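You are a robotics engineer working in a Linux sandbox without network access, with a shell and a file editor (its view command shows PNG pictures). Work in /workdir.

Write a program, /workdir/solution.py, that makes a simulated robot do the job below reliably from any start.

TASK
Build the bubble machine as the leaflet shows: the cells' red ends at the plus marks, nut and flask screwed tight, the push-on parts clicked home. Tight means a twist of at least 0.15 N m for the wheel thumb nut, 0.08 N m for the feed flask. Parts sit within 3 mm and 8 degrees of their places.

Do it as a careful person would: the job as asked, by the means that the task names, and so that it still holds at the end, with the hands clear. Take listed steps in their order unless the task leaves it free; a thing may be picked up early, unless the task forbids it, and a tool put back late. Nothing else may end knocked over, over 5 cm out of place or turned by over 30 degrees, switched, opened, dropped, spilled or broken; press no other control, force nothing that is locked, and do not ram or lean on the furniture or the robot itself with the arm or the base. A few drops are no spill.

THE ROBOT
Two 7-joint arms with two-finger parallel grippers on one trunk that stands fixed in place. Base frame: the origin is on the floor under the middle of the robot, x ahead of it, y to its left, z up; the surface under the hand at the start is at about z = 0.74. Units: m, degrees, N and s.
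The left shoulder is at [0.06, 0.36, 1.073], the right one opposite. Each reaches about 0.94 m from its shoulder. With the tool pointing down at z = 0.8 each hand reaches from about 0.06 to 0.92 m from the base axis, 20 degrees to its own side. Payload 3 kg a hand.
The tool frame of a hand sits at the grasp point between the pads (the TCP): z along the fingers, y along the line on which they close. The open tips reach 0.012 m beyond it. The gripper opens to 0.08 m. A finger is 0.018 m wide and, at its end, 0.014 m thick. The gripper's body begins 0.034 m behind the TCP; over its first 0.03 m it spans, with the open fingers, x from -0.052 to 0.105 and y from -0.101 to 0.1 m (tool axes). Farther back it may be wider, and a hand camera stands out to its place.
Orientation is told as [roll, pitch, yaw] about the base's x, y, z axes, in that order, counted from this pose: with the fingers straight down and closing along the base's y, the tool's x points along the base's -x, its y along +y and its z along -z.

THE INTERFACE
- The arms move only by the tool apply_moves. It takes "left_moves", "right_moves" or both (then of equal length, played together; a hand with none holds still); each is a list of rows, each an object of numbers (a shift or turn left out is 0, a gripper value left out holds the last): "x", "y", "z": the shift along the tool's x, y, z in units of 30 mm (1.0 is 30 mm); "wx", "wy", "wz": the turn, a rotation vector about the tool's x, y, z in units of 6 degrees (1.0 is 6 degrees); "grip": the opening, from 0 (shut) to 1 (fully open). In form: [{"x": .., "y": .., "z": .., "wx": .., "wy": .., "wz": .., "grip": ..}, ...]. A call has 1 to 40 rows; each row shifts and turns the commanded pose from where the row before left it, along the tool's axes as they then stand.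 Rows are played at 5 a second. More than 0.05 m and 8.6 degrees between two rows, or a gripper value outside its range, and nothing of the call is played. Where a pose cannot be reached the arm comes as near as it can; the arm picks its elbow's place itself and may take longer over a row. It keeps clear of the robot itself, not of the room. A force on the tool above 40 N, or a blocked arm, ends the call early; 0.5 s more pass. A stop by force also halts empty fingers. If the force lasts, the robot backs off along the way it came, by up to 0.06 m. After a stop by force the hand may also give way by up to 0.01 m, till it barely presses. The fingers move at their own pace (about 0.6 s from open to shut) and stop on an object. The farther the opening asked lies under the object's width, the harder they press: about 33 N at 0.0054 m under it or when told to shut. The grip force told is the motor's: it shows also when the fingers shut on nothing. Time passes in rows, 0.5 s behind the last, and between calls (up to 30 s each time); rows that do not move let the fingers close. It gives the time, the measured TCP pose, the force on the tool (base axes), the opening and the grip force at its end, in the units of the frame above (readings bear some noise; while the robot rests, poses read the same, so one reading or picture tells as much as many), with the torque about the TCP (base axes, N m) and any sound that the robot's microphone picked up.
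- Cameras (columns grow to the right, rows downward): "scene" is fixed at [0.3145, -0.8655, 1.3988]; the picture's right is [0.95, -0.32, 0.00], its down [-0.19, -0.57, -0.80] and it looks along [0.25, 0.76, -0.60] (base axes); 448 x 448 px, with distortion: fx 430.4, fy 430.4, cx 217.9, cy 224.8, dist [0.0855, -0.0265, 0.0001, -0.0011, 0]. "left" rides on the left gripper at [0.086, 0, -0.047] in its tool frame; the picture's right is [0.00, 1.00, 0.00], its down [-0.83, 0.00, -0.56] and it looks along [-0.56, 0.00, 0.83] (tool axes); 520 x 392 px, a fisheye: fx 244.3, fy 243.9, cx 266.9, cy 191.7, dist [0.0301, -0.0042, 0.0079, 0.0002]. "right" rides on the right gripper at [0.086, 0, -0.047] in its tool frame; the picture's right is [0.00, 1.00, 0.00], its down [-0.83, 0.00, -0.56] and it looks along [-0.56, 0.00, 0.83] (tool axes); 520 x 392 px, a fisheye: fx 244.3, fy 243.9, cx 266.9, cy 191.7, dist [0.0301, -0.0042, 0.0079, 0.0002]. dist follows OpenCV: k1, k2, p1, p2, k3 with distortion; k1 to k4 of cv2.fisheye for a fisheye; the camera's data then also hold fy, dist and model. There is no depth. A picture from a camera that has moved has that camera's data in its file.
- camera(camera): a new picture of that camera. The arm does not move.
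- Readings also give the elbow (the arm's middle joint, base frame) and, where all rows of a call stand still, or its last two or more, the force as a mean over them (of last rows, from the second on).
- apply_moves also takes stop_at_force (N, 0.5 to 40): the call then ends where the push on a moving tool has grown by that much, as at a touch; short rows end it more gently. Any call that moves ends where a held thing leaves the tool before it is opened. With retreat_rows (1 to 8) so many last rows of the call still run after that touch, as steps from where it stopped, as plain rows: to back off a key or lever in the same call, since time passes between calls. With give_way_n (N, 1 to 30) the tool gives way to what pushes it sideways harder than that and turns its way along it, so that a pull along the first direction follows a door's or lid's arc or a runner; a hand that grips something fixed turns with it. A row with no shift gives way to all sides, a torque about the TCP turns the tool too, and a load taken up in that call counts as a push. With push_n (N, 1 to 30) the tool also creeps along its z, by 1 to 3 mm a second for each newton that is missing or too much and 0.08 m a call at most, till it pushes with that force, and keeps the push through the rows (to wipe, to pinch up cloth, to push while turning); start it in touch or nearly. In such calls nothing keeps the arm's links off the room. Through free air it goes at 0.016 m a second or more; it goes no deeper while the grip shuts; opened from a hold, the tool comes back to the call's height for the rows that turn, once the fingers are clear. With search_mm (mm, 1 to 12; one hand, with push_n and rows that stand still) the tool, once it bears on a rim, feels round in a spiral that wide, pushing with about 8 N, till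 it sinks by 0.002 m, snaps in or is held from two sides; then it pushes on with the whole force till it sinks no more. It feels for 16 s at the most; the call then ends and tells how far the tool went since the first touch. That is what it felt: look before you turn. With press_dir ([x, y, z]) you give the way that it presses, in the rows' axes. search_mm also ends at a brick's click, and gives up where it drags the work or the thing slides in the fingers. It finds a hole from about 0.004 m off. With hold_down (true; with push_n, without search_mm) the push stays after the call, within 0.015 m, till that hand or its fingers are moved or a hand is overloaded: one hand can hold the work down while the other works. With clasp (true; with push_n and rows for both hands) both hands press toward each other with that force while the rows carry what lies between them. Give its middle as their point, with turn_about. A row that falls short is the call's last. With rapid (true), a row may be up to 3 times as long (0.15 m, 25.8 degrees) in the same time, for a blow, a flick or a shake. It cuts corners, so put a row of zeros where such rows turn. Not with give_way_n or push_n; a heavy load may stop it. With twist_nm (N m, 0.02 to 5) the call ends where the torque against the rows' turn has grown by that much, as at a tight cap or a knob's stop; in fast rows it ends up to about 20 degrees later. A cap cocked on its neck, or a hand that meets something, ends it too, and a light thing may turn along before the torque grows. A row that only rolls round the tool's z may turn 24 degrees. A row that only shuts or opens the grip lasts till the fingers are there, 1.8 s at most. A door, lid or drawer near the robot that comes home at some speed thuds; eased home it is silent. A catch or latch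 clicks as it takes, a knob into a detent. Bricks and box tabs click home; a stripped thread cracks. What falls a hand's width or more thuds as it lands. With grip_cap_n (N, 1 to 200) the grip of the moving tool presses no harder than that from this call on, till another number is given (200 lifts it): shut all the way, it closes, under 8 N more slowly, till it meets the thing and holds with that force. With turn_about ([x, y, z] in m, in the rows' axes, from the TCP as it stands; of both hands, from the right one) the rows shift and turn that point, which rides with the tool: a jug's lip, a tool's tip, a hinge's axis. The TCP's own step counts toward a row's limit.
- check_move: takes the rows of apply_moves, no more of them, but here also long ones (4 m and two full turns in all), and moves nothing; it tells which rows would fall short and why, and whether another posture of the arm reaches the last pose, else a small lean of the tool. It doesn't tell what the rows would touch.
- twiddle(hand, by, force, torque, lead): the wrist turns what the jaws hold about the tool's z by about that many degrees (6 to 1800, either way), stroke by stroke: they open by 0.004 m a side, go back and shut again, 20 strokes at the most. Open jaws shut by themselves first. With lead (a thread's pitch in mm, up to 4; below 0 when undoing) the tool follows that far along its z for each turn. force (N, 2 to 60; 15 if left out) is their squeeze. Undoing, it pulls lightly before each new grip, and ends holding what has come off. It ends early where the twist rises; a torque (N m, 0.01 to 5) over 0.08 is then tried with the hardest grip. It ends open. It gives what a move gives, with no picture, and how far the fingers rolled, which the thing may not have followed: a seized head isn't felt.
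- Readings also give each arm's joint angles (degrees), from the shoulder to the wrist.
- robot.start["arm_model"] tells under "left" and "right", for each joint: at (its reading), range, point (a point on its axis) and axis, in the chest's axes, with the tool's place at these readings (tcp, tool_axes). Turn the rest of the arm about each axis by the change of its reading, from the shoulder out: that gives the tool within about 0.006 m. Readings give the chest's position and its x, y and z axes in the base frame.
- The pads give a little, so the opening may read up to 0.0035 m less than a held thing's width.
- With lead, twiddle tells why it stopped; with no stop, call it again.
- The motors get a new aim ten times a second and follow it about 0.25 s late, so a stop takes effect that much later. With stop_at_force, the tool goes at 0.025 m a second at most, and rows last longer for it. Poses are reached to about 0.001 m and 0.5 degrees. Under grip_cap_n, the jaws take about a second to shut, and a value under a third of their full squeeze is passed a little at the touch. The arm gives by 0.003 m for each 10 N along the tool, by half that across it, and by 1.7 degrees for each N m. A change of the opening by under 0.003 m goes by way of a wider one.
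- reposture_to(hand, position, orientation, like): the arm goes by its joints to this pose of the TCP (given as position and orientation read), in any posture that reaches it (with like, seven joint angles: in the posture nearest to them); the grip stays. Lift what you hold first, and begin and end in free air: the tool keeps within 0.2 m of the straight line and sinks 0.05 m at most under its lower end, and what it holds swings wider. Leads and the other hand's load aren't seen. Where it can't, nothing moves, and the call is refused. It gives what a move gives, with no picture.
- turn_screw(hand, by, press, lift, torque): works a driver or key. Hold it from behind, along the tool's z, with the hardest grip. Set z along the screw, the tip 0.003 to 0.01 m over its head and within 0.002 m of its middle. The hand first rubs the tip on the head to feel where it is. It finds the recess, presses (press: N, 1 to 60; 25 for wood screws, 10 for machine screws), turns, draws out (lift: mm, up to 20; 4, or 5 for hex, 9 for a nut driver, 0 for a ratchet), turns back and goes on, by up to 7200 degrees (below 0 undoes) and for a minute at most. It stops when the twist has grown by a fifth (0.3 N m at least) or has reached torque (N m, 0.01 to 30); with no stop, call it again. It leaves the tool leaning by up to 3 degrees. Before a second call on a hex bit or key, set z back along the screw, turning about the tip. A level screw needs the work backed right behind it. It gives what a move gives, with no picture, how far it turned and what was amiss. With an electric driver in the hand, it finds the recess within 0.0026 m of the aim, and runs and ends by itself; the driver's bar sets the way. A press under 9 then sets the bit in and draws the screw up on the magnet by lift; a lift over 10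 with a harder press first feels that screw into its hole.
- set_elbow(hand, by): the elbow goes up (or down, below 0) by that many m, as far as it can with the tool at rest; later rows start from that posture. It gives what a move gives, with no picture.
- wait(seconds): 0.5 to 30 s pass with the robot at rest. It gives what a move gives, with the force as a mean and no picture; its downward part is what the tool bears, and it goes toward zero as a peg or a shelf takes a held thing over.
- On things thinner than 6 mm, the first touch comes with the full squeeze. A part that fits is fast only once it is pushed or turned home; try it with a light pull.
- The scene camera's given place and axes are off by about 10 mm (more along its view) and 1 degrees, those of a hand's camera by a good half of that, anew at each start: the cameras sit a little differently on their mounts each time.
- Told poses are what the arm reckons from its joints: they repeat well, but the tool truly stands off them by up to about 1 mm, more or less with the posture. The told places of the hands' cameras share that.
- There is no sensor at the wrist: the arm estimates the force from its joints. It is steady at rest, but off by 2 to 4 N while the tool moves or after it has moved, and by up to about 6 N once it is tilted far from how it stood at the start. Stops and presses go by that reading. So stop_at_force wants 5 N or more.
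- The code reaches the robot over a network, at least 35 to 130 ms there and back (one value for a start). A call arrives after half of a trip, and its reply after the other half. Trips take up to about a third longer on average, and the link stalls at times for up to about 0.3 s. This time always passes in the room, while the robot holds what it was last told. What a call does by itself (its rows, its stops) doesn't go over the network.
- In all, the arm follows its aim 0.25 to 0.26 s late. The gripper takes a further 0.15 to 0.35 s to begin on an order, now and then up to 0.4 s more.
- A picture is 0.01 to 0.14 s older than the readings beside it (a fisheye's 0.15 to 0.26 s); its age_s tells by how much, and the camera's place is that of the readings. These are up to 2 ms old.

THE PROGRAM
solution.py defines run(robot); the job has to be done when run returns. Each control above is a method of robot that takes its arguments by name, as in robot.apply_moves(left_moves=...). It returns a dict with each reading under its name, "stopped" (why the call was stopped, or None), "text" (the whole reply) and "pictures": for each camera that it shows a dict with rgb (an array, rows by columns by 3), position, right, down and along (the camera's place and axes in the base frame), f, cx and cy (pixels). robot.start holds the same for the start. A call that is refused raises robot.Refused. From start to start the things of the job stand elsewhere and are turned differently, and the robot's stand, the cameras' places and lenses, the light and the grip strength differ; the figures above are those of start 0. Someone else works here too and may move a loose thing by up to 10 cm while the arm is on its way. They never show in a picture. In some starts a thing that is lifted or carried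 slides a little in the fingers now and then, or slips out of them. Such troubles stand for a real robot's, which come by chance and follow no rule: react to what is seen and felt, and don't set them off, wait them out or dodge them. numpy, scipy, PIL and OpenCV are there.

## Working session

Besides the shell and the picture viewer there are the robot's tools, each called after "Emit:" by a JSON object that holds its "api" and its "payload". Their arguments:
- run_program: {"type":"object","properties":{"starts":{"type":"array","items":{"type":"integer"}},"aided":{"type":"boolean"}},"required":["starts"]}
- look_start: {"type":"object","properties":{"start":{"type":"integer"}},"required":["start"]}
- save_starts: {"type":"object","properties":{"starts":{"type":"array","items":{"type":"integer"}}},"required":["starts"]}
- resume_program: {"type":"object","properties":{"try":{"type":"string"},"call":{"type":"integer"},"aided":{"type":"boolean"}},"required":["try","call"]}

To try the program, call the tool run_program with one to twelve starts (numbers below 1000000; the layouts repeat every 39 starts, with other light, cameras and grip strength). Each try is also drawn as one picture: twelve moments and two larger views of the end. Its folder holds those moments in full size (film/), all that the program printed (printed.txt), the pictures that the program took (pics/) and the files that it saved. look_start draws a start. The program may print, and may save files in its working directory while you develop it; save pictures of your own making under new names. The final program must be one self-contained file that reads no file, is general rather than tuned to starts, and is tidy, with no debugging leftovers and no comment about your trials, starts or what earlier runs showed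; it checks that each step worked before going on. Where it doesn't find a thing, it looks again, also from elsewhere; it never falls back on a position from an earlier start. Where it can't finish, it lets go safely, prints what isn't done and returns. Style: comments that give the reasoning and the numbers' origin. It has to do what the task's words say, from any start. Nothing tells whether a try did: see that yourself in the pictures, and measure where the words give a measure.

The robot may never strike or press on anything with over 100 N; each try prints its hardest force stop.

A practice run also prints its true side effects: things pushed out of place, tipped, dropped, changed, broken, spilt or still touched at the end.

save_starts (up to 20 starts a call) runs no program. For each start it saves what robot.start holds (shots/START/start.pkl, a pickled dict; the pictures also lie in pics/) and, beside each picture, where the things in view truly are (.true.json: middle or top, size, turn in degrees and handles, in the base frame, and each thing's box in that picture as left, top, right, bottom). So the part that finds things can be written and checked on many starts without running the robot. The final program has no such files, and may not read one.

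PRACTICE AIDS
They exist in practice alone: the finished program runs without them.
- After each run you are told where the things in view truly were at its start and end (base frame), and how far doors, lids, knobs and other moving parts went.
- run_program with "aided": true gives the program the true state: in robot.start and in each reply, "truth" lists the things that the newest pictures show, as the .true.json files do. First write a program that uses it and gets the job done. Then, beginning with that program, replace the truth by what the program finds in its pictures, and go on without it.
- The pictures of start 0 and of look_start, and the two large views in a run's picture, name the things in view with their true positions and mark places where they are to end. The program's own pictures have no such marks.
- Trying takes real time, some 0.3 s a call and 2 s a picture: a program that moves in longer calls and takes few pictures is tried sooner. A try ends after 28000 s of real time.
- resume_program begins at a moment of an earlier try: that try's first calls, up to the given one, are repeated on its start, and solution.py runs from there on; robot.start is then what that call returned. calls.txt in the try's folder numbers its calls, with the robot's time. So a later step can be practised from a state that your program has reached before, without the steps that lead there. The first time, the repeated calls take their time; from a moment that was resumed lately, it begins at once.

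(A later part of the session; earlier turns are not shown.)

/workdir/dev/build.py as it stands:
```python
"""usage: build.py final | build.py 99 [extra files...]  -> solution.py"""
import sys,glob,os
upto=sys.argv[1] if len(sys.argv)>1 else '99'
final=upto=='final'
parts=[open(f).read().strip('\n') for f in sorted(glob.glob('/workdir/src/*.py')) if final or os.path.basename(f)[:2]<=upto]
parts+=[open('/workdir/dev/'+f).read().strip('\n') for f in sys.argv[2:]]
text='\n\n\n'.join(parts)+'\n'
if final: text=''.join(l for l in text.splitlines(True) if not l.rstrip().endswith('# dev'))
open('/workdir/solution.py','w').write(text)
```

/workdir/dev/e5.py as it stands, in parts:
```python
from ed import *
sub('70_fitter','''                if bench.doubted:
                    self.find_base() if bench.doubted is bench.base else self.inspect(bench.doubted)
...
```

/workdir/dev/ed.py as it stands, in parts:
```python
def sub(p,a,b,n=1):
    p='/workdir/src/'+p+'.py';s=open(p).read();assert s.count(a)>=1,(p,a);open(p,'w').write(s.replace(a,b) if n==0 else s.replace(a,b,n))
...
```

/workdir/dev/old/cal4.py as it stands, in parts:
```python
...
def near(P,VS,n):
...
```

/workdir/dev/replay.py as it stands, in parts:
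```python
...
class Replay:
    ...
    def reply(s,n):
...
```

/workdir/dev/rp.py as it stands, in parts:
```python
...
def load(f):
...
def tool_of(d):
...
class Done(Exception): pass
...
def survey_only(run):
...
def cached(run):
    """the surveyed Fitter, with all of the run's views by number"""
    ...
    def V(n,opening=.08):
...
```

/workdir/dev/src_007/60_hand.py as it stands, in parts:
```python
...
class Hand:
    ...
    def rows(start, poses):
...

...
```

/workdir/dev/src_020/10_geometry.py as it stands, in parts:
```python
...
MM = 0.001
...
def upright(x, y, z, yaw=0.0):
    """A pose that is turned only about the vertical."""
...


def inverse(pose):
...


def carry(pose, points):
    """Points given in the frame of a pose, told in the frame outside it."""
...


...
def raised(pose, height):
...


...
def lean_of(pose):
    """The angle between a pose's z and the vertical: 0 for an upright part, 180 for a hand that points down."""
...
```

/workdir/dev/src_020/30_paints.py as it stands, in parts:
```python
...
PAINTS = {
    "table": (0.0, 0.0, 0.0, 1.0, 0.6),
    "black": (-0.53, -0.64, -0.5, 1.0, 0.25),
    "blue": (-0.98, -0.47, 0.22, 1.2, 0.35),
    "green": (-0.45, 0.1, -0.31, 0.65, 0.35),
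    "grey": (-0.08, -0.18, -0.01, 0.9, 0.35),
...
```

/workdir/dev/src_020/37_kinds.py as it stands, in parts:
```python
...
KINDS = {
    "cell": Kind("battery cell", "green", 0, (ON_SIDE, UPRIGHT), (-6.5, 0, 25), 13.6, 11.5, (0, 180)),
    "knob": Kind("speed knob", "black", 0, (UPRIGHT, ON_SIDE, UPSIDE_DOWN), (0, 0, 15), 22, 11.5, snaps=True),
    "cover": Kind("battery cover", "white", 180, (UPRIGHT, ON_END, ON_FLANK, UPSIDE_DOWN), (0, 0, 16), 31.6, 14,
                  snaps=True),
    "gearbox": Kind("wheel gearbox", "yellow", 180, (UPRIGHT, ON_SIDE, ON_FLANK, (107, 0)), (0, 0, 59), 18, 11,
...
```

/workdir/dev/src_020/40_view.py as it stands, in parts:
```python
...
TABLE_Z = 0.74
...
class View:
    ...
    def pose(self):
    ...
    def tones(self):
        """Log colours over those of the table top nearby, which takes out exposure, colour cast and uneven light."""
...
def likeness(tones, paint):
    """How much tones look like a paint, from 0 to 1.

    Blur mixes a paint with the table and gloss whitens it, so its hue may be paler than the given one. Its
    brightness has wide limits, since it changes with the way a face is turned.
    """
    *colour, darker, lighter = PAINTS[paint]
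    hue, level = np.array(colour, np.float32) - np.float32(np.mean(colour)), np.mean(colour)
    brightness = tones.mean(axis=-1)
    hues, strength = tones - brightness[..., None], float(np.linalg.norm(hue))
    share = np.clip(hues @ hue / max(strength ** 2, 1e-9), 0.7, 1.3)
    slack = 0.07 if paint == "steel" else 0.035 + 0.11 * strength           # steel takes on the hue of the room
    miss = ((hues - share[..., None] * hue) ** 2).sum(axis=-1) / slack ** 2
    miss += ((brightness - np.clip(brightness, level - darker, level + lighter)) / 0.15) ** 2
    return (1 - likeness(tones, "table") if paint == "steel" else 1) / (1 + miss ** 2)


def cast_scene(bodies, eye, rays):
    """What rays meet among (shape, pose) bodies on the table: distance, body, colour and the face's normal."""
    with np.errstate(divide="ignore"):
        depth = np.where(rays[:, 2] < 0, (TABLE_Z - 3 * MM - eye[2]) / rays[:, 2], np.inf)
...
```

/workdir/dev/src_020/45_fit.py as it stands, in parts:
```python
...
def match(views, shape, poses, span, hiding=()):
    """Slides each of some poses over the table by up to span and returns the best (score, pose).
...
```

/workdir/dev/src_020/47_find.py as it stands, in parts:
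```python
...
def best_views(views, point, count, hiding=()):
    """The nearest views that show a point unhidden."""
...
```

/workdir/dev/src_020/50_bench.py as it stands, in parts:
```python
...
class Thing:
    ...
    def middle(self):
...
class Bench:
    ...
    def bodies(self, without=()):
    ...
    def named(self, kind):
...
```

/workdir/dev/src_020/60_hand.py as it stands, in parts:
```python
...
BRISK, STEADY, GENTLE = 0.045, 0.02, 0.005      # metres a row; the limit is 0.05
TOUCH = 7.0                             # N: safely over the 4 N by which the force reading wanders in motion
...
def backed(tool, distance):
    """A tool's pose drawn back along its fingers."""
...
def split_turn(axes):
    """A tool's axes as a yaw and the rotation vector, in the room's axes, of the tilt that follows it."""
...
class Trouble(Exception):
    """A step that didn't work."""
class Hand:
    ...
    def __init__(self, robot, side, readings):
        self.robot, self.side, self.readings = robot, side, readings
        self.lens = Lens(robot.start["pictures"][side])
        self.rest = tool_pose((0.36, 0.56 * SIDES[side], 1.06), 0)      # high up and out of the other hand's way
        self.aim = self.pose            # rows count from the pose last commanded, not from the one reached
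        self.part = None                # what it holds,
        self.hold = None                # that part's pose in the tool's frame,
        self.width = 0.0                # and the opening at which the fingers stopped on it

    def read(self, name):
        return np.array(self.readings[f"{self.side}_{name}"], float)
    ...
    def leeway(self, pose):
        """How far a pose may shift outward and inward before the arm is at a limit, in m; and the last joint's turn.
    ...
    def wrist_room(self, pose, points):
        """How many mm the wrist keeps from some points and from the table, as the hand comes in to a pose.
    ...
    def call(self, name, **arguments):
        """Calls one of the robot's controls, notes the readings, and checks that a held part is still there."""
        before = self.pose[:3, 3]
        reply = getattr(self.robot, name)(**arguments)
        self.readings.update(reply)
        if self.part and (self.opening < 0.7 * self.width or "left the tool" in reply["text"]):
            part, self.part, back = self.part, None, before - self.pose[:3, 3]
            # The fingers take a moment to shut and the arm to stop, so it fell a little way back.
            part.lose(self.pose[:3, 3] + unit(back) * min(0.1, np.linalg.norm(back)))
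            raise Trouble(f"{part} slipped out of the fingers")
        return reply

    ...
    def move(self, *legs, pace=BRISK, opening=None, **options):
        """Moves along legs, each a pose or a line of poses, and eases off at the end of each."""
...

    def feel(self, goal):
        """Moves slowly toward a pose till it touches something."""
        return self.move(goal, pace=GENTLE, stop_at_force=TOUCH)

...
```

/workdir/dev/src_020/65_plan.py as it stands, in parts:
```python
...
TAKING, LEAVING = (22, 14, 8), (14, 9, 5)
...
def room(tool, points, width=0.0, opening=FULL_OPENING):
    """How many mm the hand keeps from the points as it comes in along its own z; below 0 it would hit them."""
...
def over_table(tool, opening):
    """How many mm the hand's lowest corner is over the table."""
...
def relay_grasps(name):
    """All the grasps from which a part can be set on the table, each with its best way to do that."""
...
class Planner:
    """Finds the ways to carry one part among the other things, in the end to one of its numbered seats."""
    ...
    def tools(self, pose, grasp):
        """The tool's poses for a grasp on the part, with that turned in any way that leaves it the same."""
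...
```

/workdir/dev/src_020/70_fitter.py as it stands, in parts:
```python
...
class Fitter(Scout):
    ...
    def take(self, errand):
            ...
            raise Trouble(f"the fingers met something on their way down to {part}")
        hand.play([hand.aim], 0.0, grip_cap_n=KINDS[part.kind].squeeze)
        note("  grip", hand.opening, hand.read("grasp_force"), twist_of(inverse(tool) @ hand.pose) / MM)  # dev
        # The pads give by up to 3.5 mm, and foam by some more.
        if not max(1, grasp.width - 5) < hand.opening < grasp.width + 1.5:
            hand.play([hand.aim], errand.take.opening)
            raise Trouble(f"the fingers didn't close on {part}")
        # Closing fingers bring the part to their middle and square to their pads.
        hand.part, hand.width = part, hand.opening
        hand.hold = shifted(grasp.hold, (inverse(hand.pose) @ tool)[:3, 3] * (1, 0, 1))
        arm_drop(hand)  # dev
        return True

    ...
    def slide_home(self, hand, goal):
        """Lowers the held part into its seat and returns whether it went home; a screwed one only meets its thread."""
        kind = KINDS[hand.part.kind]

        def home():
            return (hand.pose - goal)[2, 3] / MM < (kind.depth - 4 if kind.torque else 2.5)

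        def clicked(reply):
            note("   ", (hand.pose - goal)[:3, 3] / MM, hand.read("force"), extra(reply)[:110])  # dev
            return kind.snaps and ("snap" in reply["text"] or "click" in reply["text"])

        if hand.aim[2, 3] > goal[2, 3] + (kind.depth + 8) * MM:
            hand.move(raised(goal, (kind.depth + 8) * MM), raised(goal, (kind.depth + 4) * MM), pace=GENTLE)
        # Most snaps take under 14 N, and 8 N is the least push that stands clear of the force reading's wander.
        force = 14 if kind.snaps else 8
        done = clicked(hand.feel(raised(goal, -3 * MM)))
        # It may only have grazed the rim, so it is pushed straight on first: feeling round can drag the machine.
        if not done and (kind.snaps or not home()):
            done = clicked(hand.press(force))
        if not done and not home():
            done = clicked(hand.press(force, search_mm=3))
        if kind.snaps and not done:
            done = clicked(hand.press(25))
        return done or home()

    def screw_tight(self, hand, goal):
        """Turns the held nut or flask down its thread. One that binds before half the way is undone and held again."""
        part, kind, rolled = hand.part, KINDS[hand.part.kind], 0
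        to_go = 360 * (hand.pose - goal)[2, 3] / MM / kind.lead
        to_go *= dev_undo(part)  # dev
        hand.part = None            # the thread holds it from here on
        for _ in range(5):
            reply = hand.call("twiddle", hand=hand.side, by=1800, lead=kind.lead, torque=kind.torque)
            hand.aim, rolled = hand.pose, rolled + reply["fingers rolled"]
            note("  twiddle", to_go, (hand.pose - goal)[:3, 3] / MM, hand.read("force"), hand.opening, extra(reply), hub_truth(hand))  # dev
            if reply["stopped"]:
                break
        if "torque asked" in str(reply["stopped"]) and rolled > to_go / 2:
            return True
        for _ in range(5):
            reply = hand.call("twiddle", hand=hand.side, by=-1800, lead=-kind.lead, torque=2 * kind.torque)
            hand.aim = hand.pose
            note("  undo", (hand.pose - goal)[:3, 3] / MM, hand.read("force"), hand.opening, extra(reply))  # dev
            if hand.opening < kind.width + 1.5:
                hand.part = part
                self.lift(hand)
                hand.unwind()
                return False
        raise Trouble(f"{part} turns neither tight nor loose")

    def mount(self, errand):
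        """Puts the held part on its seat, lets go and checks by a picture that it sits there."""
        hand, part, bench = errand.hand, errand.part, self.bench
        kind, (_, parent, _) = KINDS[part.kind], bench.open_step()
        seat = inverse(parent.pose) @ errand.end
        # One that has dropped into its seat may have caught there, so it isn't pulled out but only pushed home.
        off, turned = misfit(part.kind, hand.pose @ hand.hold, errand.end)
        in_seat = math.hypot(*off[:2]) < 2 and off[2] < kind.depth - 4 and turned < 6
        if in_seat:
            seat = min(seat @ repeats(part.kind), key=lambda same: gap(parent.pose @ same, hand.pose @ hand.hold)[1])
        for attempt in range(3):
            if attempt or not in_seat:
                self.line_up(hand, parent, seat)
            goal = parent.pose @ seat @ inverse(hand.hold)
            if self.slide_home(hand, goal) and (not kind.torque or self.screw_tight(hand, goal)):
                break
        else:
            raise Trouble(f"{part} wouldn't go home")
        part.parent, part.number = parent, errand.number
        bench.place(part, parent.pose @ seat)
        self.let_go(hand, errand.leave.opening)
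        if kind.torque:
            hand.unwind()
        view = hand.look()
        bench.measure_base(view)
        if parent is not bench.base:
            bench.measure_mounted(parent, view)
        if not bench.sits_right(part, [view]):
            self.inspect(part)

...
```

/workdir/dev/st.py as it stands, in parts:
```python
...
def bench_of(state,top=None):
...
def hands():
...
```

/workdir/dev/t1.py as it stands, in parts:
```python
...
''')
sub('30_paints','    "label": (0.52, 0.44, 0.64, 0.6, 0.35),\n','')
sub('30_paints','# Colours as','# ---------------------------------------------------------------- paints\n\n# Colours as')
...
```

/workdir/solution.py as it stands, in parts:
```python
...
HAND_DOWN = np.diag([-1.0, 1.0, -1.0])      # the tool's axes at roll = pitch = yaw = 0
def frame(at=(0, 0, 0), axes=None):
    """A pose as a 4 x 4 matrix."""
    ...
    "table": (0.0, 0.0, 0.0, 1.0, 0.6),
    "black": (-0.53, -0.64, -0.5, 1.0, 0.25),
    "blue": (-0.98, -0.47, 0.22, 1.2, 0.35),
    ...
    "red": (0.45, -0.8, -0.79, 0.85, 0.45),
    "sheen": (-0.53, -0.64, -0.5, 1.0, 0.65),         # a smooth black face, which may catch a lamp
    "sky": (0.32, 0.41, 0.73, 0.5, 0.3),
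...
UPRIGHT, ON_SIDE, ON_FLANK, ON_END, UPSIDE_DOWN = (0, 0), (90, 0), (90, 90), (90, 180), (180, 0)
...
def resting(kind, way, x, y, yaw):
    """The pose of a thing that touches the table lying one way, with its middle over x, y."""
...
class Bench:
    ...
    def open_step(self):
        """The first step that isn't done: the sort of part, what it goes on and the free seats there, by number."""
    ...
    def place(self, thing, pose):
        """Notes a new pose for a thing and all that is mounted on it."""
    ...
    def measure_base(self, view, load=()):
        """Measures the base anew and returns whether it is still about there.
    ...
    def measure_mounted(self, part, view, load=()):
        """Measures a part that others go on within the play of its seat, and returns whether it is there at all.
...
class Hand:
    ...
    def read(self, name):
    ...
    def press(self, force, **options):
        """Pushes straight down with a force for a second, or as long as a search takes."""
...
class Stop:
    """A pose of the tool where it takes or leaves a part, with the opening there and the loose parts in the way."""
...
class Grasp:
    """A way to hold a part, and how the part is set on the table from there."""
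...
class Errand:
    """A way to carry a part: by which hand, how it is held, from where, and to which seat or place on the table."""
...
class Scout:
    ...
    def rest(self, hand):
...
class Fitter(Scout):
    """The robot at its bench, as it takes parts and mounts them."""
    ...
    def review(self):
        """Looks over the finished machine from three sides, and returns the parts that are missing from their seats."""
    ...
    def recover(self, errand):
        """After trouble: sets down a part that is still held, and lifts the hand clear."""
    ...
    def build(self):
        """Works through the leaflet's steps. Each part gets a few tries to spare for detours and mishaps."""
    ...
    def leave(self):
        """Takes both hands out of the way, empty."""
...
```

```bash
cd /workdir/dev; cat > ca.py <<'EOF'
from rp import *
for r in sys.argv[1:]: cached(r)
EOF
R=($(ls ../runs | grep "^020\|^019")); (python ca.py ${R[@]:0:9} > /tmp/ca0 2>&1 &); (python ca.py 020_start197 020_start198 020_start206 020_start165 017_start137 017_start132 017_start145 017_start149 > /tmp/ca1 2>&1 &)
grep -h -o "heard: [a-z, ]*" ../runs/01*/notes.txt | sort | uniq -c; grep -B6 "pop" ../runs/*/notes.txt | cut -c1-210 | head -40; grep -h -A8 " flask mount" ../runs/01[1-6]_*/notes.txt | grep "^[0-9]*     \[" | cut -c1-70 | head -70; sed -n 1,50p ../src/37_kinds.py; grep -n "def caught_in" -A12 ../src/37_kinds.py
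```

```text
     73 heard: snap
    222 heard: snap 
      1 heard: snap, snap
476     [-0.1 -0.3 3.9] [0.8 2.1 0.7] stopped in row 5 (right hand): t
451     [0.2 -0.0 3.9] [1.2 0.0 1.6] stopped in row 5 (right hand): th
515     [-0.1 -0.5 2.8] [1.9 -4.1 0.3] stopped in row 6 (left hand): t
468     [0.6 -0.2 3.2] [-0.4 -0.9 -1.9] stopped in row 6 (left hand): 
572     [0.4 -0.6 3.4] [-0.5 -0.9 -1.5] stopped in row 5 (left hand): 
509     [0.0 0.2 3.6] [0.70 0.80 -0.70] stopped in row 5 (right hand):
493     [-0.0 0.6 3.7] [-1.10 -0.70 -0.70] stopped in row 5 (left hand
584     [-0.4 -0.7 3.6] [0.90 0.20 1.20] stopped in row 5 (right hand)
578     [-0.1 -0.1 4.3] [0.30 -1.00 1.10] stopped in row 5 (right hand
490     [-0.2 0.1 3.6] [-0.60 -0.10 1.20] stopped in row 5 (left hand)
509     [-0.1 -0.5 3.4] [-1.3 1.4 0.4] stopped in row 5 (left hand): t
520     [-0.2 0.1 3.7] [0.3 1.3 2.0] stopped in row 5 (left hand): the
555     [0.1 0.2 3.8] [0.2 -0.6 3.0] stopped in row 5 (right hand): th
526     [-0.1 -0.4 3.4] [-1.0 1.5 1.1] stopped in row 5 (left hand): t
469     [0.1 -0.0 3.4] [0.4 -1.0 2.0] stopped in row 5 (right hand): t
506     [0.1 -0.3 3.9] [0.4 -0.5 1.4] stopped in row 5 (right hand): t
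479     [-0.5 -0.5 4.0] [-0.5 1.0 1.4] stopped in row 5 (right hand): 
506     [-0.2 -0.1 3.7] [0.8 -1.4 1.6] stopped in row 6 (left hand): t
483     [-0.1 -0.0 3.8] [1.6 -0.6 -1.4] stopped in row 5 (left hand): 
485     [0.0 -0.3 3.2] [0.30 -0.50 1.00] stopped in row 5 (left hand):
492     [-0.1 0.3 3.3] [-0.10 -0.60 1.10] stopped in row 5 (right hand
491     [0.1 -0.1 3.7] [3.4 1.4 2.5] stopped in row 5 (left hand): the
527     [0.0 -0.2 3.7] [0.5 -2.1 -0.8] stopped in row 5 (right hand): 
494     [-0.2 -0.8 3.3] [0.5 0.3 2.7] stopped in row 5 (left hand): th
876     [0.5 0.3 3.5] [0.10 0.90 0.10] stopped in row 6 (right hand): 
1483     [-0.1 -0.3 4.0] [0.8 -1.6 2.2] stopped in row 5 (left hand): 
2236     [-0.3 0.5 3.6] [-2.6 -0.4 -4.6] stopped in row 6 (right hand)
729     [-0.2 0.0 4.0] [0.00 -0.40 0.80] stopped in row 6 (left hand):
583     [1.1 -1.1 2.6] [-0.10 1.00 1.10] stopped in row 2 (right hand)
727     [0.5 0.2 3.6] [1.00 -1.10 -0.80] stopped in row 5 (right hand)
1057     [0.5 0.2 3.8] [-1.20 0.20 0.00] stopped in row 5 (left hand):
598     [-0.1 -0.4 3.5] [0.00 -0.40 1.10] stopped in row 5 (left hand)
836     [0.7 -0.4 13.9] [1.00 -0.20 -0.30] stopped in row 4 (right han
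837     [1.4 -0.1 12.0] [1.8 2.0 6.7] 
838     [-1.5 -0.6 6.8] [1.9 -0.1 1.0] the right tool went since the f
929     [0.0 -0.3 -3.3] [1.10 -0.90 1.00] 
994     [0.7 0.5 6.8] [-2.5 0.3 -1.3] stopped in row 5 (right hand): t
705     [0.4 0.2 8.1] [-0.70 -0.10 -0.80] stopped in row 4 (right hand
706     [0.0 -0.3 3.5] [-6.8 -2.1 7.2] 
764     [0.1 0.2 3.7] [1.00 0.80 0.50] stopped in row 5 (right hand): 
711     [0.2 -0.2 3.3] [-0.20 0.30 0.00] stopped in row 6 (left hand):
602     [0.4 0.2 4.0] [1.20 0.30 0.90] stopped in row 5 (left hand): t
720     [-0.0 -0.1 3.9] [-0.5 0.3 1.8] stopped in row 5 (right hand): 
636     [-0.1 -0.7 3.5] [0.4 1.4 -0.3] stopped in row 5 (left hand): t
828     [0.1 0.1 3.2] [0.0 -3.5 2.2] stopped in row 5 (right hand): th
753     [-0.2 -0.1 3.3] [-0.30 -0.50 -0.40] stopped in row 6 (left han
1164     [0.0 -0.7 2.4] [0.60 1.00 -0.20] stops so far: 1, the hardest
# ---------------------------------------------------------------- the parts and the leaflet's steps

@dataclasses.dataclass(frozen=True)
class Kind:
    """What the robot knows of one sort of part. Lengths are in mm, in the part's frame."""

    name: str
    paint: str                  # the paint to look for first
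    repeat: int                 # it looks and fits the same after this turn about its z; 0 for a round part
    rests: tuple                # the ways it may lie, from the one it is mounted in to the farthest from that
    grip: tuple = (0, 0, 0)     # where the TCP goes to mount it
    width: float = 0.0          # what the fingers then close on
    depth: float = 0.0          # how far it slides home from where it may first touch the machine
    across: tuple = (0,)        # the yaws of the tool that suit the grip, apart from the part's own repeats
    snaps: bool = False         # whether it is a push-on part that clicks home
    lead: float = 0.0           # how far a screwed part sinks in one turn,
    torque: float = 0.0         # and the N m to tighten it with: a third more than the task asks
    squeeze: float = 30.0       # N: just under the gripper's full force, and half of that for foam


# A way to lie is the lean of a part's z and its roll about that; the odd ones follow from the shapes' hulls.
UPRIGHT, ON_SIDE, ON_FLANK, ON_END, UPSIDE_DOWN = (0, 0), (90, 0), (90, 90), (90, 180), (180, 0)
# The fingertips reach 12 mm beyond the TCP, so each grip is high enough for them to clear what lies below.
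KINDS = {
    "cell": Kind("battery cell", "green", 0, (ON_SIDE, UPRIGHT), (-6.5, 0, 25), 13.6, 11.5, (0, 180)),
    "knob": Kind("speed knob", "black", 0, (UPRIGHT, ON_SIDE, UPSIDE_DOWN), (0, 0, 15), 22, 11.5, snaps=True),
    "cover": Kind("battery cover", "white", 180, (UPRIGHT, ON_END, ON_FLANK, UPSIDE_DOWN), (0, 0, 16), 31.6, 14,
                  snaps=True),
    "gearbox": Kind("wheel gearbox", "yellow", 180, (UPRIGHT, ON_SIDE, ON_FLANK, (107, 0)), (0, 0, 59), 18, 11,
                    (0, 30, 60, 90, 120, 150)),
    "motor": Kind("fan motor", "steel", 0, (UPRIGHT, ON_SIDE), (0, 0, 26), 24, 11.5, snaps=True),
    "fan": Kind("fan", "orange", 72, (UPRIGHT, (129, 20)), (0, 0, 25.5), 15.4, 12, (0, 18, 36, 54), snaps=True),
    "dish": Kind("drip dish", "blue", 0, (UPRIGHT, ON_SIDE, UPSIDE_DOWN), (0, 0, 24), 52, 5.5),
    "duct": Kind("air duct", "teal", 0, (UPRIGHT, ON_SIDE, UPSIDE_DOWN), (0, 0, 50), 57, 50, snaps=True),
    "wick": Kind("foam wick", "olive", 0, (UPRIGHT, ON_SIDE), (0, 0, 48), 26, 9.5, squeeze=15),
    "hub": Kind("wheel hub", "white", 60, (UPRIGHT, UPSIDE_DOWN), (0, 0, 19), 21.8, 33),
    "wand": Kind("bubble wand", "pink", 360, (UPRIGHT, ON_END, (90, 101), (90, -101), (169, 0)), (2, 0, 14), 14, 13,
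                 (0, 180)),
    "nut": Kind("wheel thumb nut", "red", 0, (UPRIGHT, UPSIDE_DOWN), (0, 0, 17.5), 27, 15, lead=1, torque=0.2),
    "arm": Kind("feed arm", "grey", 360, (UPRIGHT, ON_END, (90, 96), (90, -96), UPSIDE_DOWN), (0, 0, 14.5), 17.8, 12,
                (0, 180), snaps=True),
    "flask": Kind("feed flask", "sky", 0, (UPRIGHT, ON_SIDE, UPSIDE_DOWN), (0, 0, 50), 34, 12, lead=3, torque=0.11),
    "stand": Kind("flask stand", "wood", 90, (UPRIGHT,)),
    "rack": Kind("cell rack", "wood", 180, (UPRIGHT,)),
}


def tipped(way):
    """The turn that makes an upright part lie one way."""
    return frame(axes=turn("y", way[0]) @ turn("z", way[1]))
99:def caught_in(kind, pose, seat):
100-    """Whether a part has dropped into a seat, even if it hangs askew there."""
101-    x, y, z = (pose - seat)[:3, 3] / MM
102-    return math.hypot(x, y) < 3 and z < KINDS[kind].depth and lean_of(inverse(seat) @ pose) < 20
103-
104-
105-def mounting_plan():
106-    """The leaflet's steps in their order: the sort of part, what it goes on, and the seats there that take one each."""
107-    def seat(x, y, z, yaw=0.0):
108-        return upright(x * MM, y * MM, z * MM, yaw)
109-
110-    # A cell's z points to its red end, and the plus marks are at the post's side.
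111-    return [("cell", "base", [seat(x - 25, CELL_ROW, DECK + 7) @ tipped(ON_SIDE) for x in CELLS_AT]),
```

```bash
cd /workdir; cat > /tmp/e3.py <<'EOF'
from ed import *
sub('60_hand','''        self.width = 0.0                # and the opening at which the fingers stopped on it
''','''        self.width = 0.0                # and the opening at which the fingers stopped on it
        self.popped = False             # whether a snap has been heard to spring open since it took that part
''')
sub('60_hand','''        self.readings.update(reply)
''','''        self.readings.update(reply)
        self.popped |= "heard: pop" in reply["text"] or ", pop" in reply["text"]
''')
sub('60_hand','''    def feel(self, goal):
        """Moves slowly toward a pose till it touches something."""
        return self.move(goal, pace=GENTLE, stop_at_force=TOUCH)''','''    def feel(self, goal, pace=GENTLE):
        """Moves slowly toward a pose till it touches something."""
        return self.move(goal, pace=pace, stop_at_force=TOUCH)''')
sub('70_fitter','''        hand.part, hand.width = part, hand.opening
''','''        hand.part, hand.width, hand.popped = part, hand.opening, False
''')
sub('70_fitter','''        done = clicked(hand.feel(raised(goal, -3 * MM)))
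''','''        # A stop comes 0.25 s late, which at the usual pace adds up to 20 N: on the feed arm's far end that can lever it
        # off its snap. So screwed parts come down at a quarter of that pace.
        done = clicked(hand.feel(raised(goal, -3 * MM), GENTLE / 4 if kind.torque else GENTLE))
''')
sub('70_fitter','''        """Turns the held nut or flask down its thread. One that binds before half the way is undone and held again."""
''','''        """Turns the held nut or flask down its thread, and returns whether it is tight.

        One that binds before half the way, or levers off what it goes on, is undone and held again.
        """
''')
sub('70_fitter','''and rolled > to_go / 2:''','''and rolled > to_go / 2 and not hand.popped:''')
sub('70_fitter','''            if self.slide_home(hand, goal) and (not kind.torque or self.screw_tight(hand, goal)):
                break
''','''            if self.slide_home(hand, goal) and (not kind.torque or not hand.popped and self.screw_tight(hand, goal)):
                break
            if hand.popped and parent.kind in KINDS and KINDS[parent.kind].snaps:
                parent.parent = None            # it lies loose on its seat, so its step is open again
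                raise Trouble(f"{parent} has sprung off its snap")
''')
EOF
PYTHONPATH=/workdir/dev python /tmp/e3.py
sed -i 's/self.popped |= "heard: pop" in reply\["text"\] or ", pop" in reply\["text"\]/self.popped |= "pop" in reply["text"]/' src/60_hand.py
cd dev; cat > s6.py <<'EOF'
from rp import *
st,top=pickle.load(open('/tmp/st182.pkl','rb'));B=bench_of(st,top);H=hands();h=H[0]
w=max((p for p in B.parts if p.kind=='wand'),key=lambda p:p.middle[0]);P=Planner(H,B,w);rows=[]
for g in relay_grasps('wand'):
    for tool in P.tools(w.pose,g):
        if over_table(tool,g.width+TAKING[-1])<=1: continue
        a,b=h.leeway(tool),h.leeway(backed(tool,.05))
        if a[0]<-.012 or max(a[2],b[2])>160: continue
        rooms={t.kind:round(room(tool,pts,g.width,g.width+8),1) for t,_,pts in P.others};rooms['wrist']=round(h.wrist_room(tool,P.cloud))
        rows.append((round(a[0]*1e3),round(a[1]*1e3),round(b[1]*1e3),round(180-lean_of(tool)),round(split_turn(tool[:3,:3])[0]),round(g.cost,1),g.width,(carry(inverse(w.pose),tool[:3,3])*1e3).round(),{k:v for k,v in rooms.items() if v<5}))
for r in sorted(rows,key=lambda r:-r[0])[:45]: print(r)
EOF
python s6.py; grep -n '"wand": Shape' -A3 ../src/35_models.py
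```

```text
(13, 14, -3, 52, 177, 8.7, 14, array([ 0., 12., 22.]), {'base': -17.6, 'wrist': -1})
(11, 15, -2, 52, 177, 3.3, 14, array([ 0., 10., 21.]), {'base': -19.6, 'wrist': -4})
(10, 33, 17, 45, 177, 8.7, 14, array([ 0., 11., 25.]), {'base': -12.2, 'wrist': -10})
(10, 17, -1, 52, 177, 8.7, 14, array([ 0.,  7., 25.]), {'base': -19.6, 'wrist': -5})
(9, 34, 17, 45, 177, 3.4, 14, array([ 0.,  9., 23.]), {'base': -14.2, 'wrist': -12})
(6, 20, -1, 52, 177, 3.4, 14, array([ 0.,  4., 23.]), {'base': -23.6, 'wrist': -13})
(5, 38, 19, 45, 177, 8.7, 14, array([ 0.,  5., 26.]), {'base': -15.2, 'wrist': -14})
(4, 56, 38, 37, 177, 8.6, 14, array([ 0., 12., 22.]), {'base': -5.7, 'wrist': -6})
(3, 10, -10, 60, 177, 8.8, 14, array([ 0.,  1., 25.]), {'base': -27.9, 'cover': 3.6, 'wrist': -11})
(2, 43, 20, 45, 177, 3.4, 14, array([ 0.,  2., 23.]), {'base': -19.2, 'wrist': -18})
(2, 26, 1, 52, 177, 8.8, 14, array([ 0., -0., 26.]), {'base': -25.6, 'wrist': -19})
(1, 61, 40, 37, 177, 8.7, 14, array([ 0.,  8., 25.]), {'base': -5.7, 'wrist': -6})
(0, 66, 41, 37, 177, 3.3, 14, array([ 0.,  6., 23.]), {'base': -7.7, 'wrist': -8})
(-2, 51, 22, 45, 177, 8.8, 14, array([ 0., -2., 26.]), {'base': -20.2, 'wrist': -20})
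(-4, 68, 43, 37, 177, 8.7, 14, array([ 0.,  2., 26.]), {'base': -8.7, 'wrist': -8})
(-6, 67, 43, 37, 177, 3.4, 14, array([ 0., -0., 23.]), {'base': -11.2, 'wrist': -11})
(-7, 84, 63, 30, 177, 8.6, 14, array([ 0.,  9., 23.]), {})
(-7, 84, 63, 30, -3, 8.6, 14, array([ 0.,  9., 23.]), {'base': -4.3})
(-8, 83, 63, 30, 177, 3.3, 14, array([ 0.,  8., 22.]), {'base': 3.2})
(-8, 83, 63, 30, -3, 3.3, 14, array([ 0.,  8., 22.]), {'base': -4.6})
(-9, 52, 27, 45, 177, 8.2, 67, array([27.,  2., 16.]), {'base': -13.4, 'wrist': -24})
(-9, 68, 45, 37, 177, 8.8, 14, array([ 0., -4., 26.]), {'base': -9.1, 'wrist': -10})
(-10, 84, 65, 30, 177, 8.7, 14, array([ 0.,  5., 26.]), {})
(-10, 84, 65, 30, -3, 8.7, 14, array([ 0.,  5., 26.]), {'base': -2.9})
68:    "wand": Shape(*square_tube("pink", (3.4, 3.4), (7, 7), 0, 13.9), block("pink", (7, 26.9), (-2.9, 2.9), (0, 3.2)),
69-                  tube("pink", 12, 16.8, 0, 3.1, 43.4)),
70-    "nut": Shape(bossed_disc("red", 2.5, 29.65, 2.05, 13.55, 16.85)),
71-    "arm": Shape(*square_tube("grey", (4.4, 4.4), (8.9, 8.9), 0, 15.8), block("grey", (8.9, 38), (-5.8, 5.8), (0, 7.7)),
```

```bash
cd /workdir/dev; sleep 150; ls /tmp/sv2_* | wc -l; cat /tmp/ca0 /tmp/ca1; cat > s7.py <<'EOF'
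from rp import *
old=likeness
def mk(ramp,wide,dark):
    def lk(tones,paint):
        if paint not in('black','sheen','grey'): return old(tones,paint)
        *colour,darker,lighter=PAINTS[paint];darker+=dark*(paint!='grey')
        hue,level=np.array(colour,np.float32)-np.float32(np.mean(colour)),np.mean(colour)
        brightness=tones.mean(axis=-1);hues,strength=tones-brightness[...,None],float(np.linalg.norm(hue))
        share=np.clip(hues@hue/strength**2,.7,1.3);off=hues-share[...,None]*hue
        slack=.035+.11*strength+ramp*np.maximum(0,-1-brightness)
        warm=(off[...,0]-off[...,2])**2/2
        miss=((off**2).sum(-1)-wide*warm)/slack**2
        miss+=((brightness-np.clip(brightness,level-darker,level+lighter))/.15)**2
        return 1/(1+miss**2)
    return lk
VAR={'old':old,'ramp':mk(.4,0,.6),'both':mk(.4,.6,.6),'both2':mk(.4,.8,.6)}
if __name__=='__main__':
  res=collections.defaultdict(list)
  for fn in sorted(glob.glob('/tmp/sv2_*'))[int(sys.argv[1])::2]:
    run=fn[9:-4];S=cached(run);B=S.bench;vs=[S.V(n) for n in S.ns[:18]]
    for kind in('knob','arm','motor'):
        t=B.named(kind);pose=t.pose if t.pose is not None else None if t.last_seen is None else upright(*t.last_seen[:2],TABLE_Z,0)
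        if pose is None: continue
        mid=carry(pose,t.shape.middle);near=best_views(vs,mid,3,B.bodies([t]))
        for n in S.ns[18:]:
            T=tool_of(json.load(open(glob.glob(f'/workdir/runs/{run}/pics/{n:03d}_*.json')[0])))
            if np.linalg.norm((T[:3,3]-mid)[:2])<.03 and T[2,3]<.87 and len(near)<6:
                near.append(S.V(n))
                if T[2,3]<.83: break
        for v in near:
            row=[]
            for name,f in VAR.items():
                G['likeness']=f;row.append(match([v],t.shape,[pose],.005,B.bodies([t]))[0])
            if max(row)>.1: res[kind].append((run,v.n,*row))
  pickle.dump(dict(res),open(f'/tmp/pr{sys.argv[1]}.pkl','wb'))
EOF
(python s7.py 0 &) ; python s7.py 1; sleep 8; python - <<'EOF'
import pickle,numpy as np
np.set_printoptions(precision=2,suppress=True)
a,b=[pickle.load(open(f'/tmp/pr{i}.pkl','rb')) for i in (0,1)]
for k in a:
    r=a[k]+b[k];v=np.array([x[2:] for x in r]);print(k,len(r));print(np.percentile(v,[0,5,15,50,90],axis=0))
    for x in sorted(r,key=lambda x:x[4])[:5]: print('  ',x[:2],np.array(x[2:]))
EOF
```

```text
20
knob 82
[[0.13 0.23 0.39 0.42]
 [0.26 0.41 0.52 0.56]
 [0.38 0.51 0.58 0.61]
 [0.52 0.62 0.66 0.67]
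 [0.67 0.7  0.73 0.75]]
   ('020_start203', 36) [0.26 0.27 0.39 0.42]
   ('020_start203', 139) [0.13 0.23 0.39 0.53]
   ('020_start202', 35) [0.32 0.42 0.43 0.44]
   ('020_start202', 108) [0.15 0.31 0.5  0.62]
   ('020_start202', 32) [0.33 0.48 0.52 0.53]
arm 77
[[0.49 0.5  0.55 0.58]
 [0.61 0.61 0.69 0.73]
 [0.7  0.71 0.76 0.8 ]
 [0.81 0.82 0.85 0.85]
 [0.9  0.9  0.9  0.9 ]]
   ('020_start203', 183) [0.49 0.5  0.55 0.58]
   ('020_start205', 489) [0.58 0.58 0.61 0.62]
   ('020_start197', 492) [0.58 0.58 0.62 0.63]
   ('019_start154', 242) [0.56 0.57 0.68 0.75]
   ('019_start157', 208) [0.66 0.67 0.7  0.71]
motor 76
[[0.33 0.33 0.33 0.33]
 [0.44 0.45 0.45 0.45]
 [0.5  0.49 0.5  0.5 ]
 [0.65 0.64 0.65 0.65]
 [0.76 0.76 0.76 0.76]]
   ('020_start201', 61) [0.33 0.33 0.33 0.33]
   ('020_start207', 47) [0.5  0.39 0.36 0.34]
   ('019_start152', 232) [0.36 0.36 0.37 0.38]
   ('019_start153', 67) [0.43 0.43 0.43 0.43]
   ('019_start154', 9) [0.45 0.45 0.45 0.45]
```

```bash
cd /workdir; cat > /tmp/e4.py <<'EOF'
from ed import *
sub('40_view','''    slack = 0.07 if paint == "steel" else 0.035 + 0.11 * strength           # steel takes on the hue of the room
    miss = ((hues - share[..., None] * hue) ** 2).sum(axis=-1) / slack ** 2
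    miss += ((brightness''','''    slack = 0.07 if paint == "steel" else 0.035 + 0.11 * strength           # steel takes on the hue of the room
    off = hues - share[..., None] * hue
    miss = (off ** 2).sum(axis=-1)
    if paint in ("black", "sheen", "grey"):
        # These turn warm or cool with the light on them, so red against blue counts only a fifth. And a face that is
        # darker than any shadow on the table has little hue to tell.
        miss -= 0.4 * (off[..., 0] - off[..., 2]) ** 2
        slack = slack + 0.4 * np.maximum(0, -PAINTS["table"][3] - brightness)
    miss = miss / slack ** 2 + ((brightness''')
sub('30_paints','"black": (-0.53, -0.64, -0.5, 1.0, 0.25)','"black": (-0.53, -0.64, -0.5, 1.6, 0.25)')
sub('30_paints','"sheen": (-0.53, -0.64, -0.5, 1.0, 0.65)','"sheen": (-0.53, -0.64, -0.5, 1.6, 0.65)')
EOF
PYTHONPATH=/workdir/dev python /tmp/e4.py; grep -n "def likeness" -A22 src/40_view.py
cd dev; cat > s8.py <<'EOF'
from rp import *
for run in sys.argv[1:]:
    A=cached(run).bench;B=survey_only(run).bench;out=[]
    for a,b in zip(A.parts,B.parts):
        if a.kind in('knob','arm','motor') or (a.pose is None)!=(b.pose is None): out.append((a.kind,*[('-' if t.middle is None else ('?' if t.pose is None else '')+str((t.middle[:2]*1e3).round())) for t in (a,b)]))
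    print(run,out,flush=True)
EOF
(python s8.py 020_start202 020_start203 017_start137 019_start154 019_start155 020_start165 019_start152 020_start207 020_start201 019_start153 020_start206 020_start197 > /tmp/oa 2>&1 &)
cat > s9.py <<'EOF'
from rp import *
import base64,subprocess
S=cached('020_start203');B=S.bench
while (step:=B.open_step())[0]!='flask':
    kind,parent,seats=step;p=next(p for p in B.parts if p.kind==kind and p.parent is None);n=min(seats)
    p.parent,p.number=parent,n;B.place(p,parent.pose@seats[n])
B.named('flask').pose=None;v=S.V(569,.032);B.measure_base(v);B.measure_mounted(B.named('hub'),v)
st=[(t.pose,t.seat,None if t.parent is None else t.parent.kind,t.number) for t in (B.base,B.leaflet,*B.parts)]
blob=base64.b64encode(pickle.dumps((st,B.top,B.inside,[(h.lens.error,h.lens.table_hue) for h in S.hands])))
src=''.join(open(f).read()+'\n\n' for f in sorted(glob.glob('/workdir/src/*.py')))
src='\n'.join(l for l in src.split('\n') if not l.endswith('# dev') or l.strip().startswith('note(') and 'hub_truth' not in l and 'view.n' not in l and 'before' not in l)
src+='''
def note(*a):
    np.set_printoptions(precision=1,suppress=True);print(*[round(x,2) if isinstance(x,float) else x for x in a])
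def extra(r): return str([l for l in r["text"].splitlines() if "heard" in l])+str(r["stopped"])[:20]
def run(robot):
    import pickle,base64
    st,top,ins,ls=pickle.loads(base64.b64decode(%r))
    robot.start["pictures"]={s:robot.camera(camera=s)["pictures"][s] for s in ("left","right")}
    f=Fitter(robot);B=f.bench;B.top,B.inside=top,ins
    for t,(p,s,par,n) in zip((B.base,B.leaflet,*B.parts),st): t.pose,t.seat,t.number=p,s,n;t.parent=B.named(par) if par else None
    for h,(e,u) in zip(f.hands,ls): h.lens.error,h.lens.table_hue=e,u
    hand=f.hands[1];fl=B.named("flask");rest=resting("flask",UPRIGHT,0,0,0)
    tool=frame(np.array(KINDS["flask"].grip)*MM,rest[:3,:3].T@HAND_DOWN);g=Grasp(inverse(tool),34,rest,rest)
    hand.part,hand.hold,hand.width=fl,g.hold,hand.opening
    print("pop" in robot.start["text"],[k for k in robot.start if "left" not in k and "right" not in k])
    print(extra(hand.press(8)))
    B.named("arm").parent=None
    f.recover(Errand(hand,fl,g,Stop(0,hand.pose),Stop(0,hand.pose),0))
    f.build();print([str(p) for p in f.review()]);f.leave()
'''%blob
open('/workdir/solution.py','w').write(src)
EOF
python s9.py; python -c "import ast;ast.parse(open('/workdir/solution.py').read())"
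```

```text
104:def likeness(tones, paint):
105-    """How much tones look like a paint, from 0 to 1.
106-
107-    Blur mixes a paint with the table and gloss whitens it, so its hue may be paler than the given one. Its
108-    brightness has wide limits, since it changes with the way a face is turned.
109-    """
110-    *colour, darker, lighter = PAINTS[paint]
111-    hue, level = np.array(colour, np.float32) - np.float32(np.mean(colour)), np.mean(colour)
112-    brightness = tones.mean(axis=-1)
113-    hues, strength = tones - brightness[..., None], float(np.linalg.norm(hue))
114-    share = np.clip(hues @ hue / max(strength ** 2, 1e-9), 0.7, 1.3)
115-    slack = 0.07 if paint == "steel" else 0.035 + 0.11 * strength           # steel takes on the hue of the room
116-    off = hues - share[..., None] * hue
117-    miss = (off ** 2).sum(axis=-1)
118-    if paint in ("black", "sheen", "grey"):
119-        # These turn warm or cool with the light on them, so red against blue counts only a fifth. And a face that is
120-        # darker than any shadow on the table has little hue to tell.
121-        miss -= 0.4 * (off[..., 0] - off[..., 2]) ** 2
122-        slack = slack + 0.4 * np.maximum(0, -PAINTS["table"][3] - brightness)
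123-    miss = miss / slack ** 2 + ((brightness - np.clip(brightness, level - darker, level + lighter)) / 0.15) ** 2
124-    return (1 - likeness(tones, "table") if paint == "steel" else 1) / (1 + miss ** 2)
125-
126-
```

Emit:
{"api": "resume_program", "payload": {"try": "020_start203", "call": 527}}

```text
start 203: the program crashed; ended at 1247 s after 4 calls; force stops 0; side effects: bm flask is still touched; picture: runs/022_start203/film.png
truly, at the start (base frame, m): machine base middle [0.503, 0.029, 0.792], turned -85.0 degrees; battery cell middle [0.477, 0.36, 0.747], turned 2.0 degrees; battery cell middle [0.5, 0.388, 0.747], turned 171.0 degrees; wheel gearbox middle [0.593, 0.313, 0.785], turned -80.0 degrees; drip dish middle [0.634, 0.408, 0.753], turned -135.0 degrees; foam wick middle [0.326, 0.042, 0.766], turned -55.0 degrees; bubble wand middle [0.523, -0.187, 0.747], turned 98.0 degrees; bubble wand middle [0.388, -0.27, 0.747], turned -156.0 degrees; bubble wand middle [0.389, -0.363, 0.747], turned -102.0 degrees; bubble wand middle [0.373, -0.091, 0.747], turned 106.0 degrees; bubble wand middle [0.506, -0.286, 0.747], turned 177.0 degrees; bubble wand middle [0.703, -0.276, 0.747], turned 153.0 degrees; wheel hub middle [0.698, -0.127, 0.749], turned 101.0 degrees; battery cover middle [0.386, 0.13, 0.75], turned -88.0 degrees; speed knob middle [0.365, -0.19, 0.749], turned 45.0 degrees; fan motor middle [0.71, 0.073, 0.759], turned -118.0 degrees
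truly, at the end (base frame, m): machine base middle [0.503, 0.029, 0.792], turned -85.0 degrees; wheel gearbox middle [0.527, 0.043, 0.805], turned -84.0 degrees; drip dish middle [0.534, -0.031, 0.773], turned -143.0 degrees; foam wick middle [0.535, -0.031, 0.79], turned -87.0 degrees; bubble wand middle [0.523, 0.101, 0.829], turned 94.0 degrees; bubble wand middle [0.479, 0.01, 0.829], turned -146.0 degrees; bubble wand middle [0.475, 0.069, 0.829], turned 154.0 degrees; bubble wand middle [0.576, 0.075, 0.829], turned 34.0 degrees; bubble wand middle [0.531, -0.015, 0.829], turned -86.0 degrees; bubble wand middle [0.579, 0.017, 0.829], turned -26.0 degrees; wheel hub middle [0.527, 0.043, 0.827], turned 154.0 degrees; battery cover middle [0.459, 0.037, 0.77], turned -85.0 degrees; speed knob middle [0.451, 0.135, 0.769], turned 47.0 degrees; fan motor middle [0.521, 0.117, 0.779], turned -158.0 degrees; fan middle [0.521, 0.117, 0.798], turned -157.0 degrees; air duct middle [0.521, 0.117, 0.788], turned 80.0 degrees
True ['stopped', 'text', 'clock', 'chest position', 'chest axes', 'heard', 'pictures', 'arm_model']
[]None
Traceback (most recent call last):
  File "solution.py", line 2534, in run
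    f.recover(Errand(hand,fl,g,Stop(0,hand.pose),Stop(0,hand.pose),0))
    ~~~~~~~~~^^^^^^^^^^^^^^^^^^^^^^^^^^^^^^^^^^^^^^^^^^^^^^^^^^^^^^^^^
  File "solution.py", line 2414, in recover
    aside = Planner(self.hands, self.bench, hand.part).set_down(hand, errand.grasp, errand.take)
  File "solution.py", line 1914, in set_down
    for (cost, (x, y, _)), yaw in itertools.product(self.spots(hand), range(0, 360, 30)):
                                  ~~~~~~~~~~~~~~~~~^^^^^^^^^^^^^^^^^^^^^^^^^^^^^^^^^^^^^
  File "solution.py", line 1892, in spots
    way = np.linalg.norm(top - self.part.middle, axis=1)
                         ~~~~^~~~~~~~~~~~~~~~~~
TypeError: unsupported operand type(s) for -: 'float' and 'NoneType'
```

```bash
cd /workdir; python dev/build.py final; cat /tmp/oa
```

```text
020_start202 [('arm', '[710. -82.]', '[710. -82.]'), ('knob', '?[ 514. -264.]', '[ 514. -264.]'), ('motor', '[710.  19.]', '[710.  19.]')]
020_start203 [('arm', '[641.  50.]', '[641.  50.]'), ('knob', '[ 365. -191.]', '[ 365. -191.]'), ('motor', '[711.  74.]', '[711.  74.]')]
017_start137 [('arm', '[ 640. -334.]', '[ 639. -333.]'), ('knob', '[ 285. -294.]', '[ 285. -294.]'), ('motor', '-', '-')]
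019_start154 [('arm', '[825. 148.]', '[825. 148.]'), ('knob', '?[792. -24.]', '[792. -24.]'), ('motor', '[902. 268.]', '[902. 268.]')]
019_start155 [('arm', '[ 790. -123.]', '[ 790. -123.]'), ('knob', '[ 482. -232.]', '[ 482. -232.]'), ('motor', '?[843.  85.]', '?[843.  85.]')]
020_start165 [('arm', '[ 760. -388.]', '[ 760. -388.]'), ('knob', '[ 617. -224.]', '[ 617. -224.]'), ('motor', '[387. 228.]', '[387. 228.]')]
```

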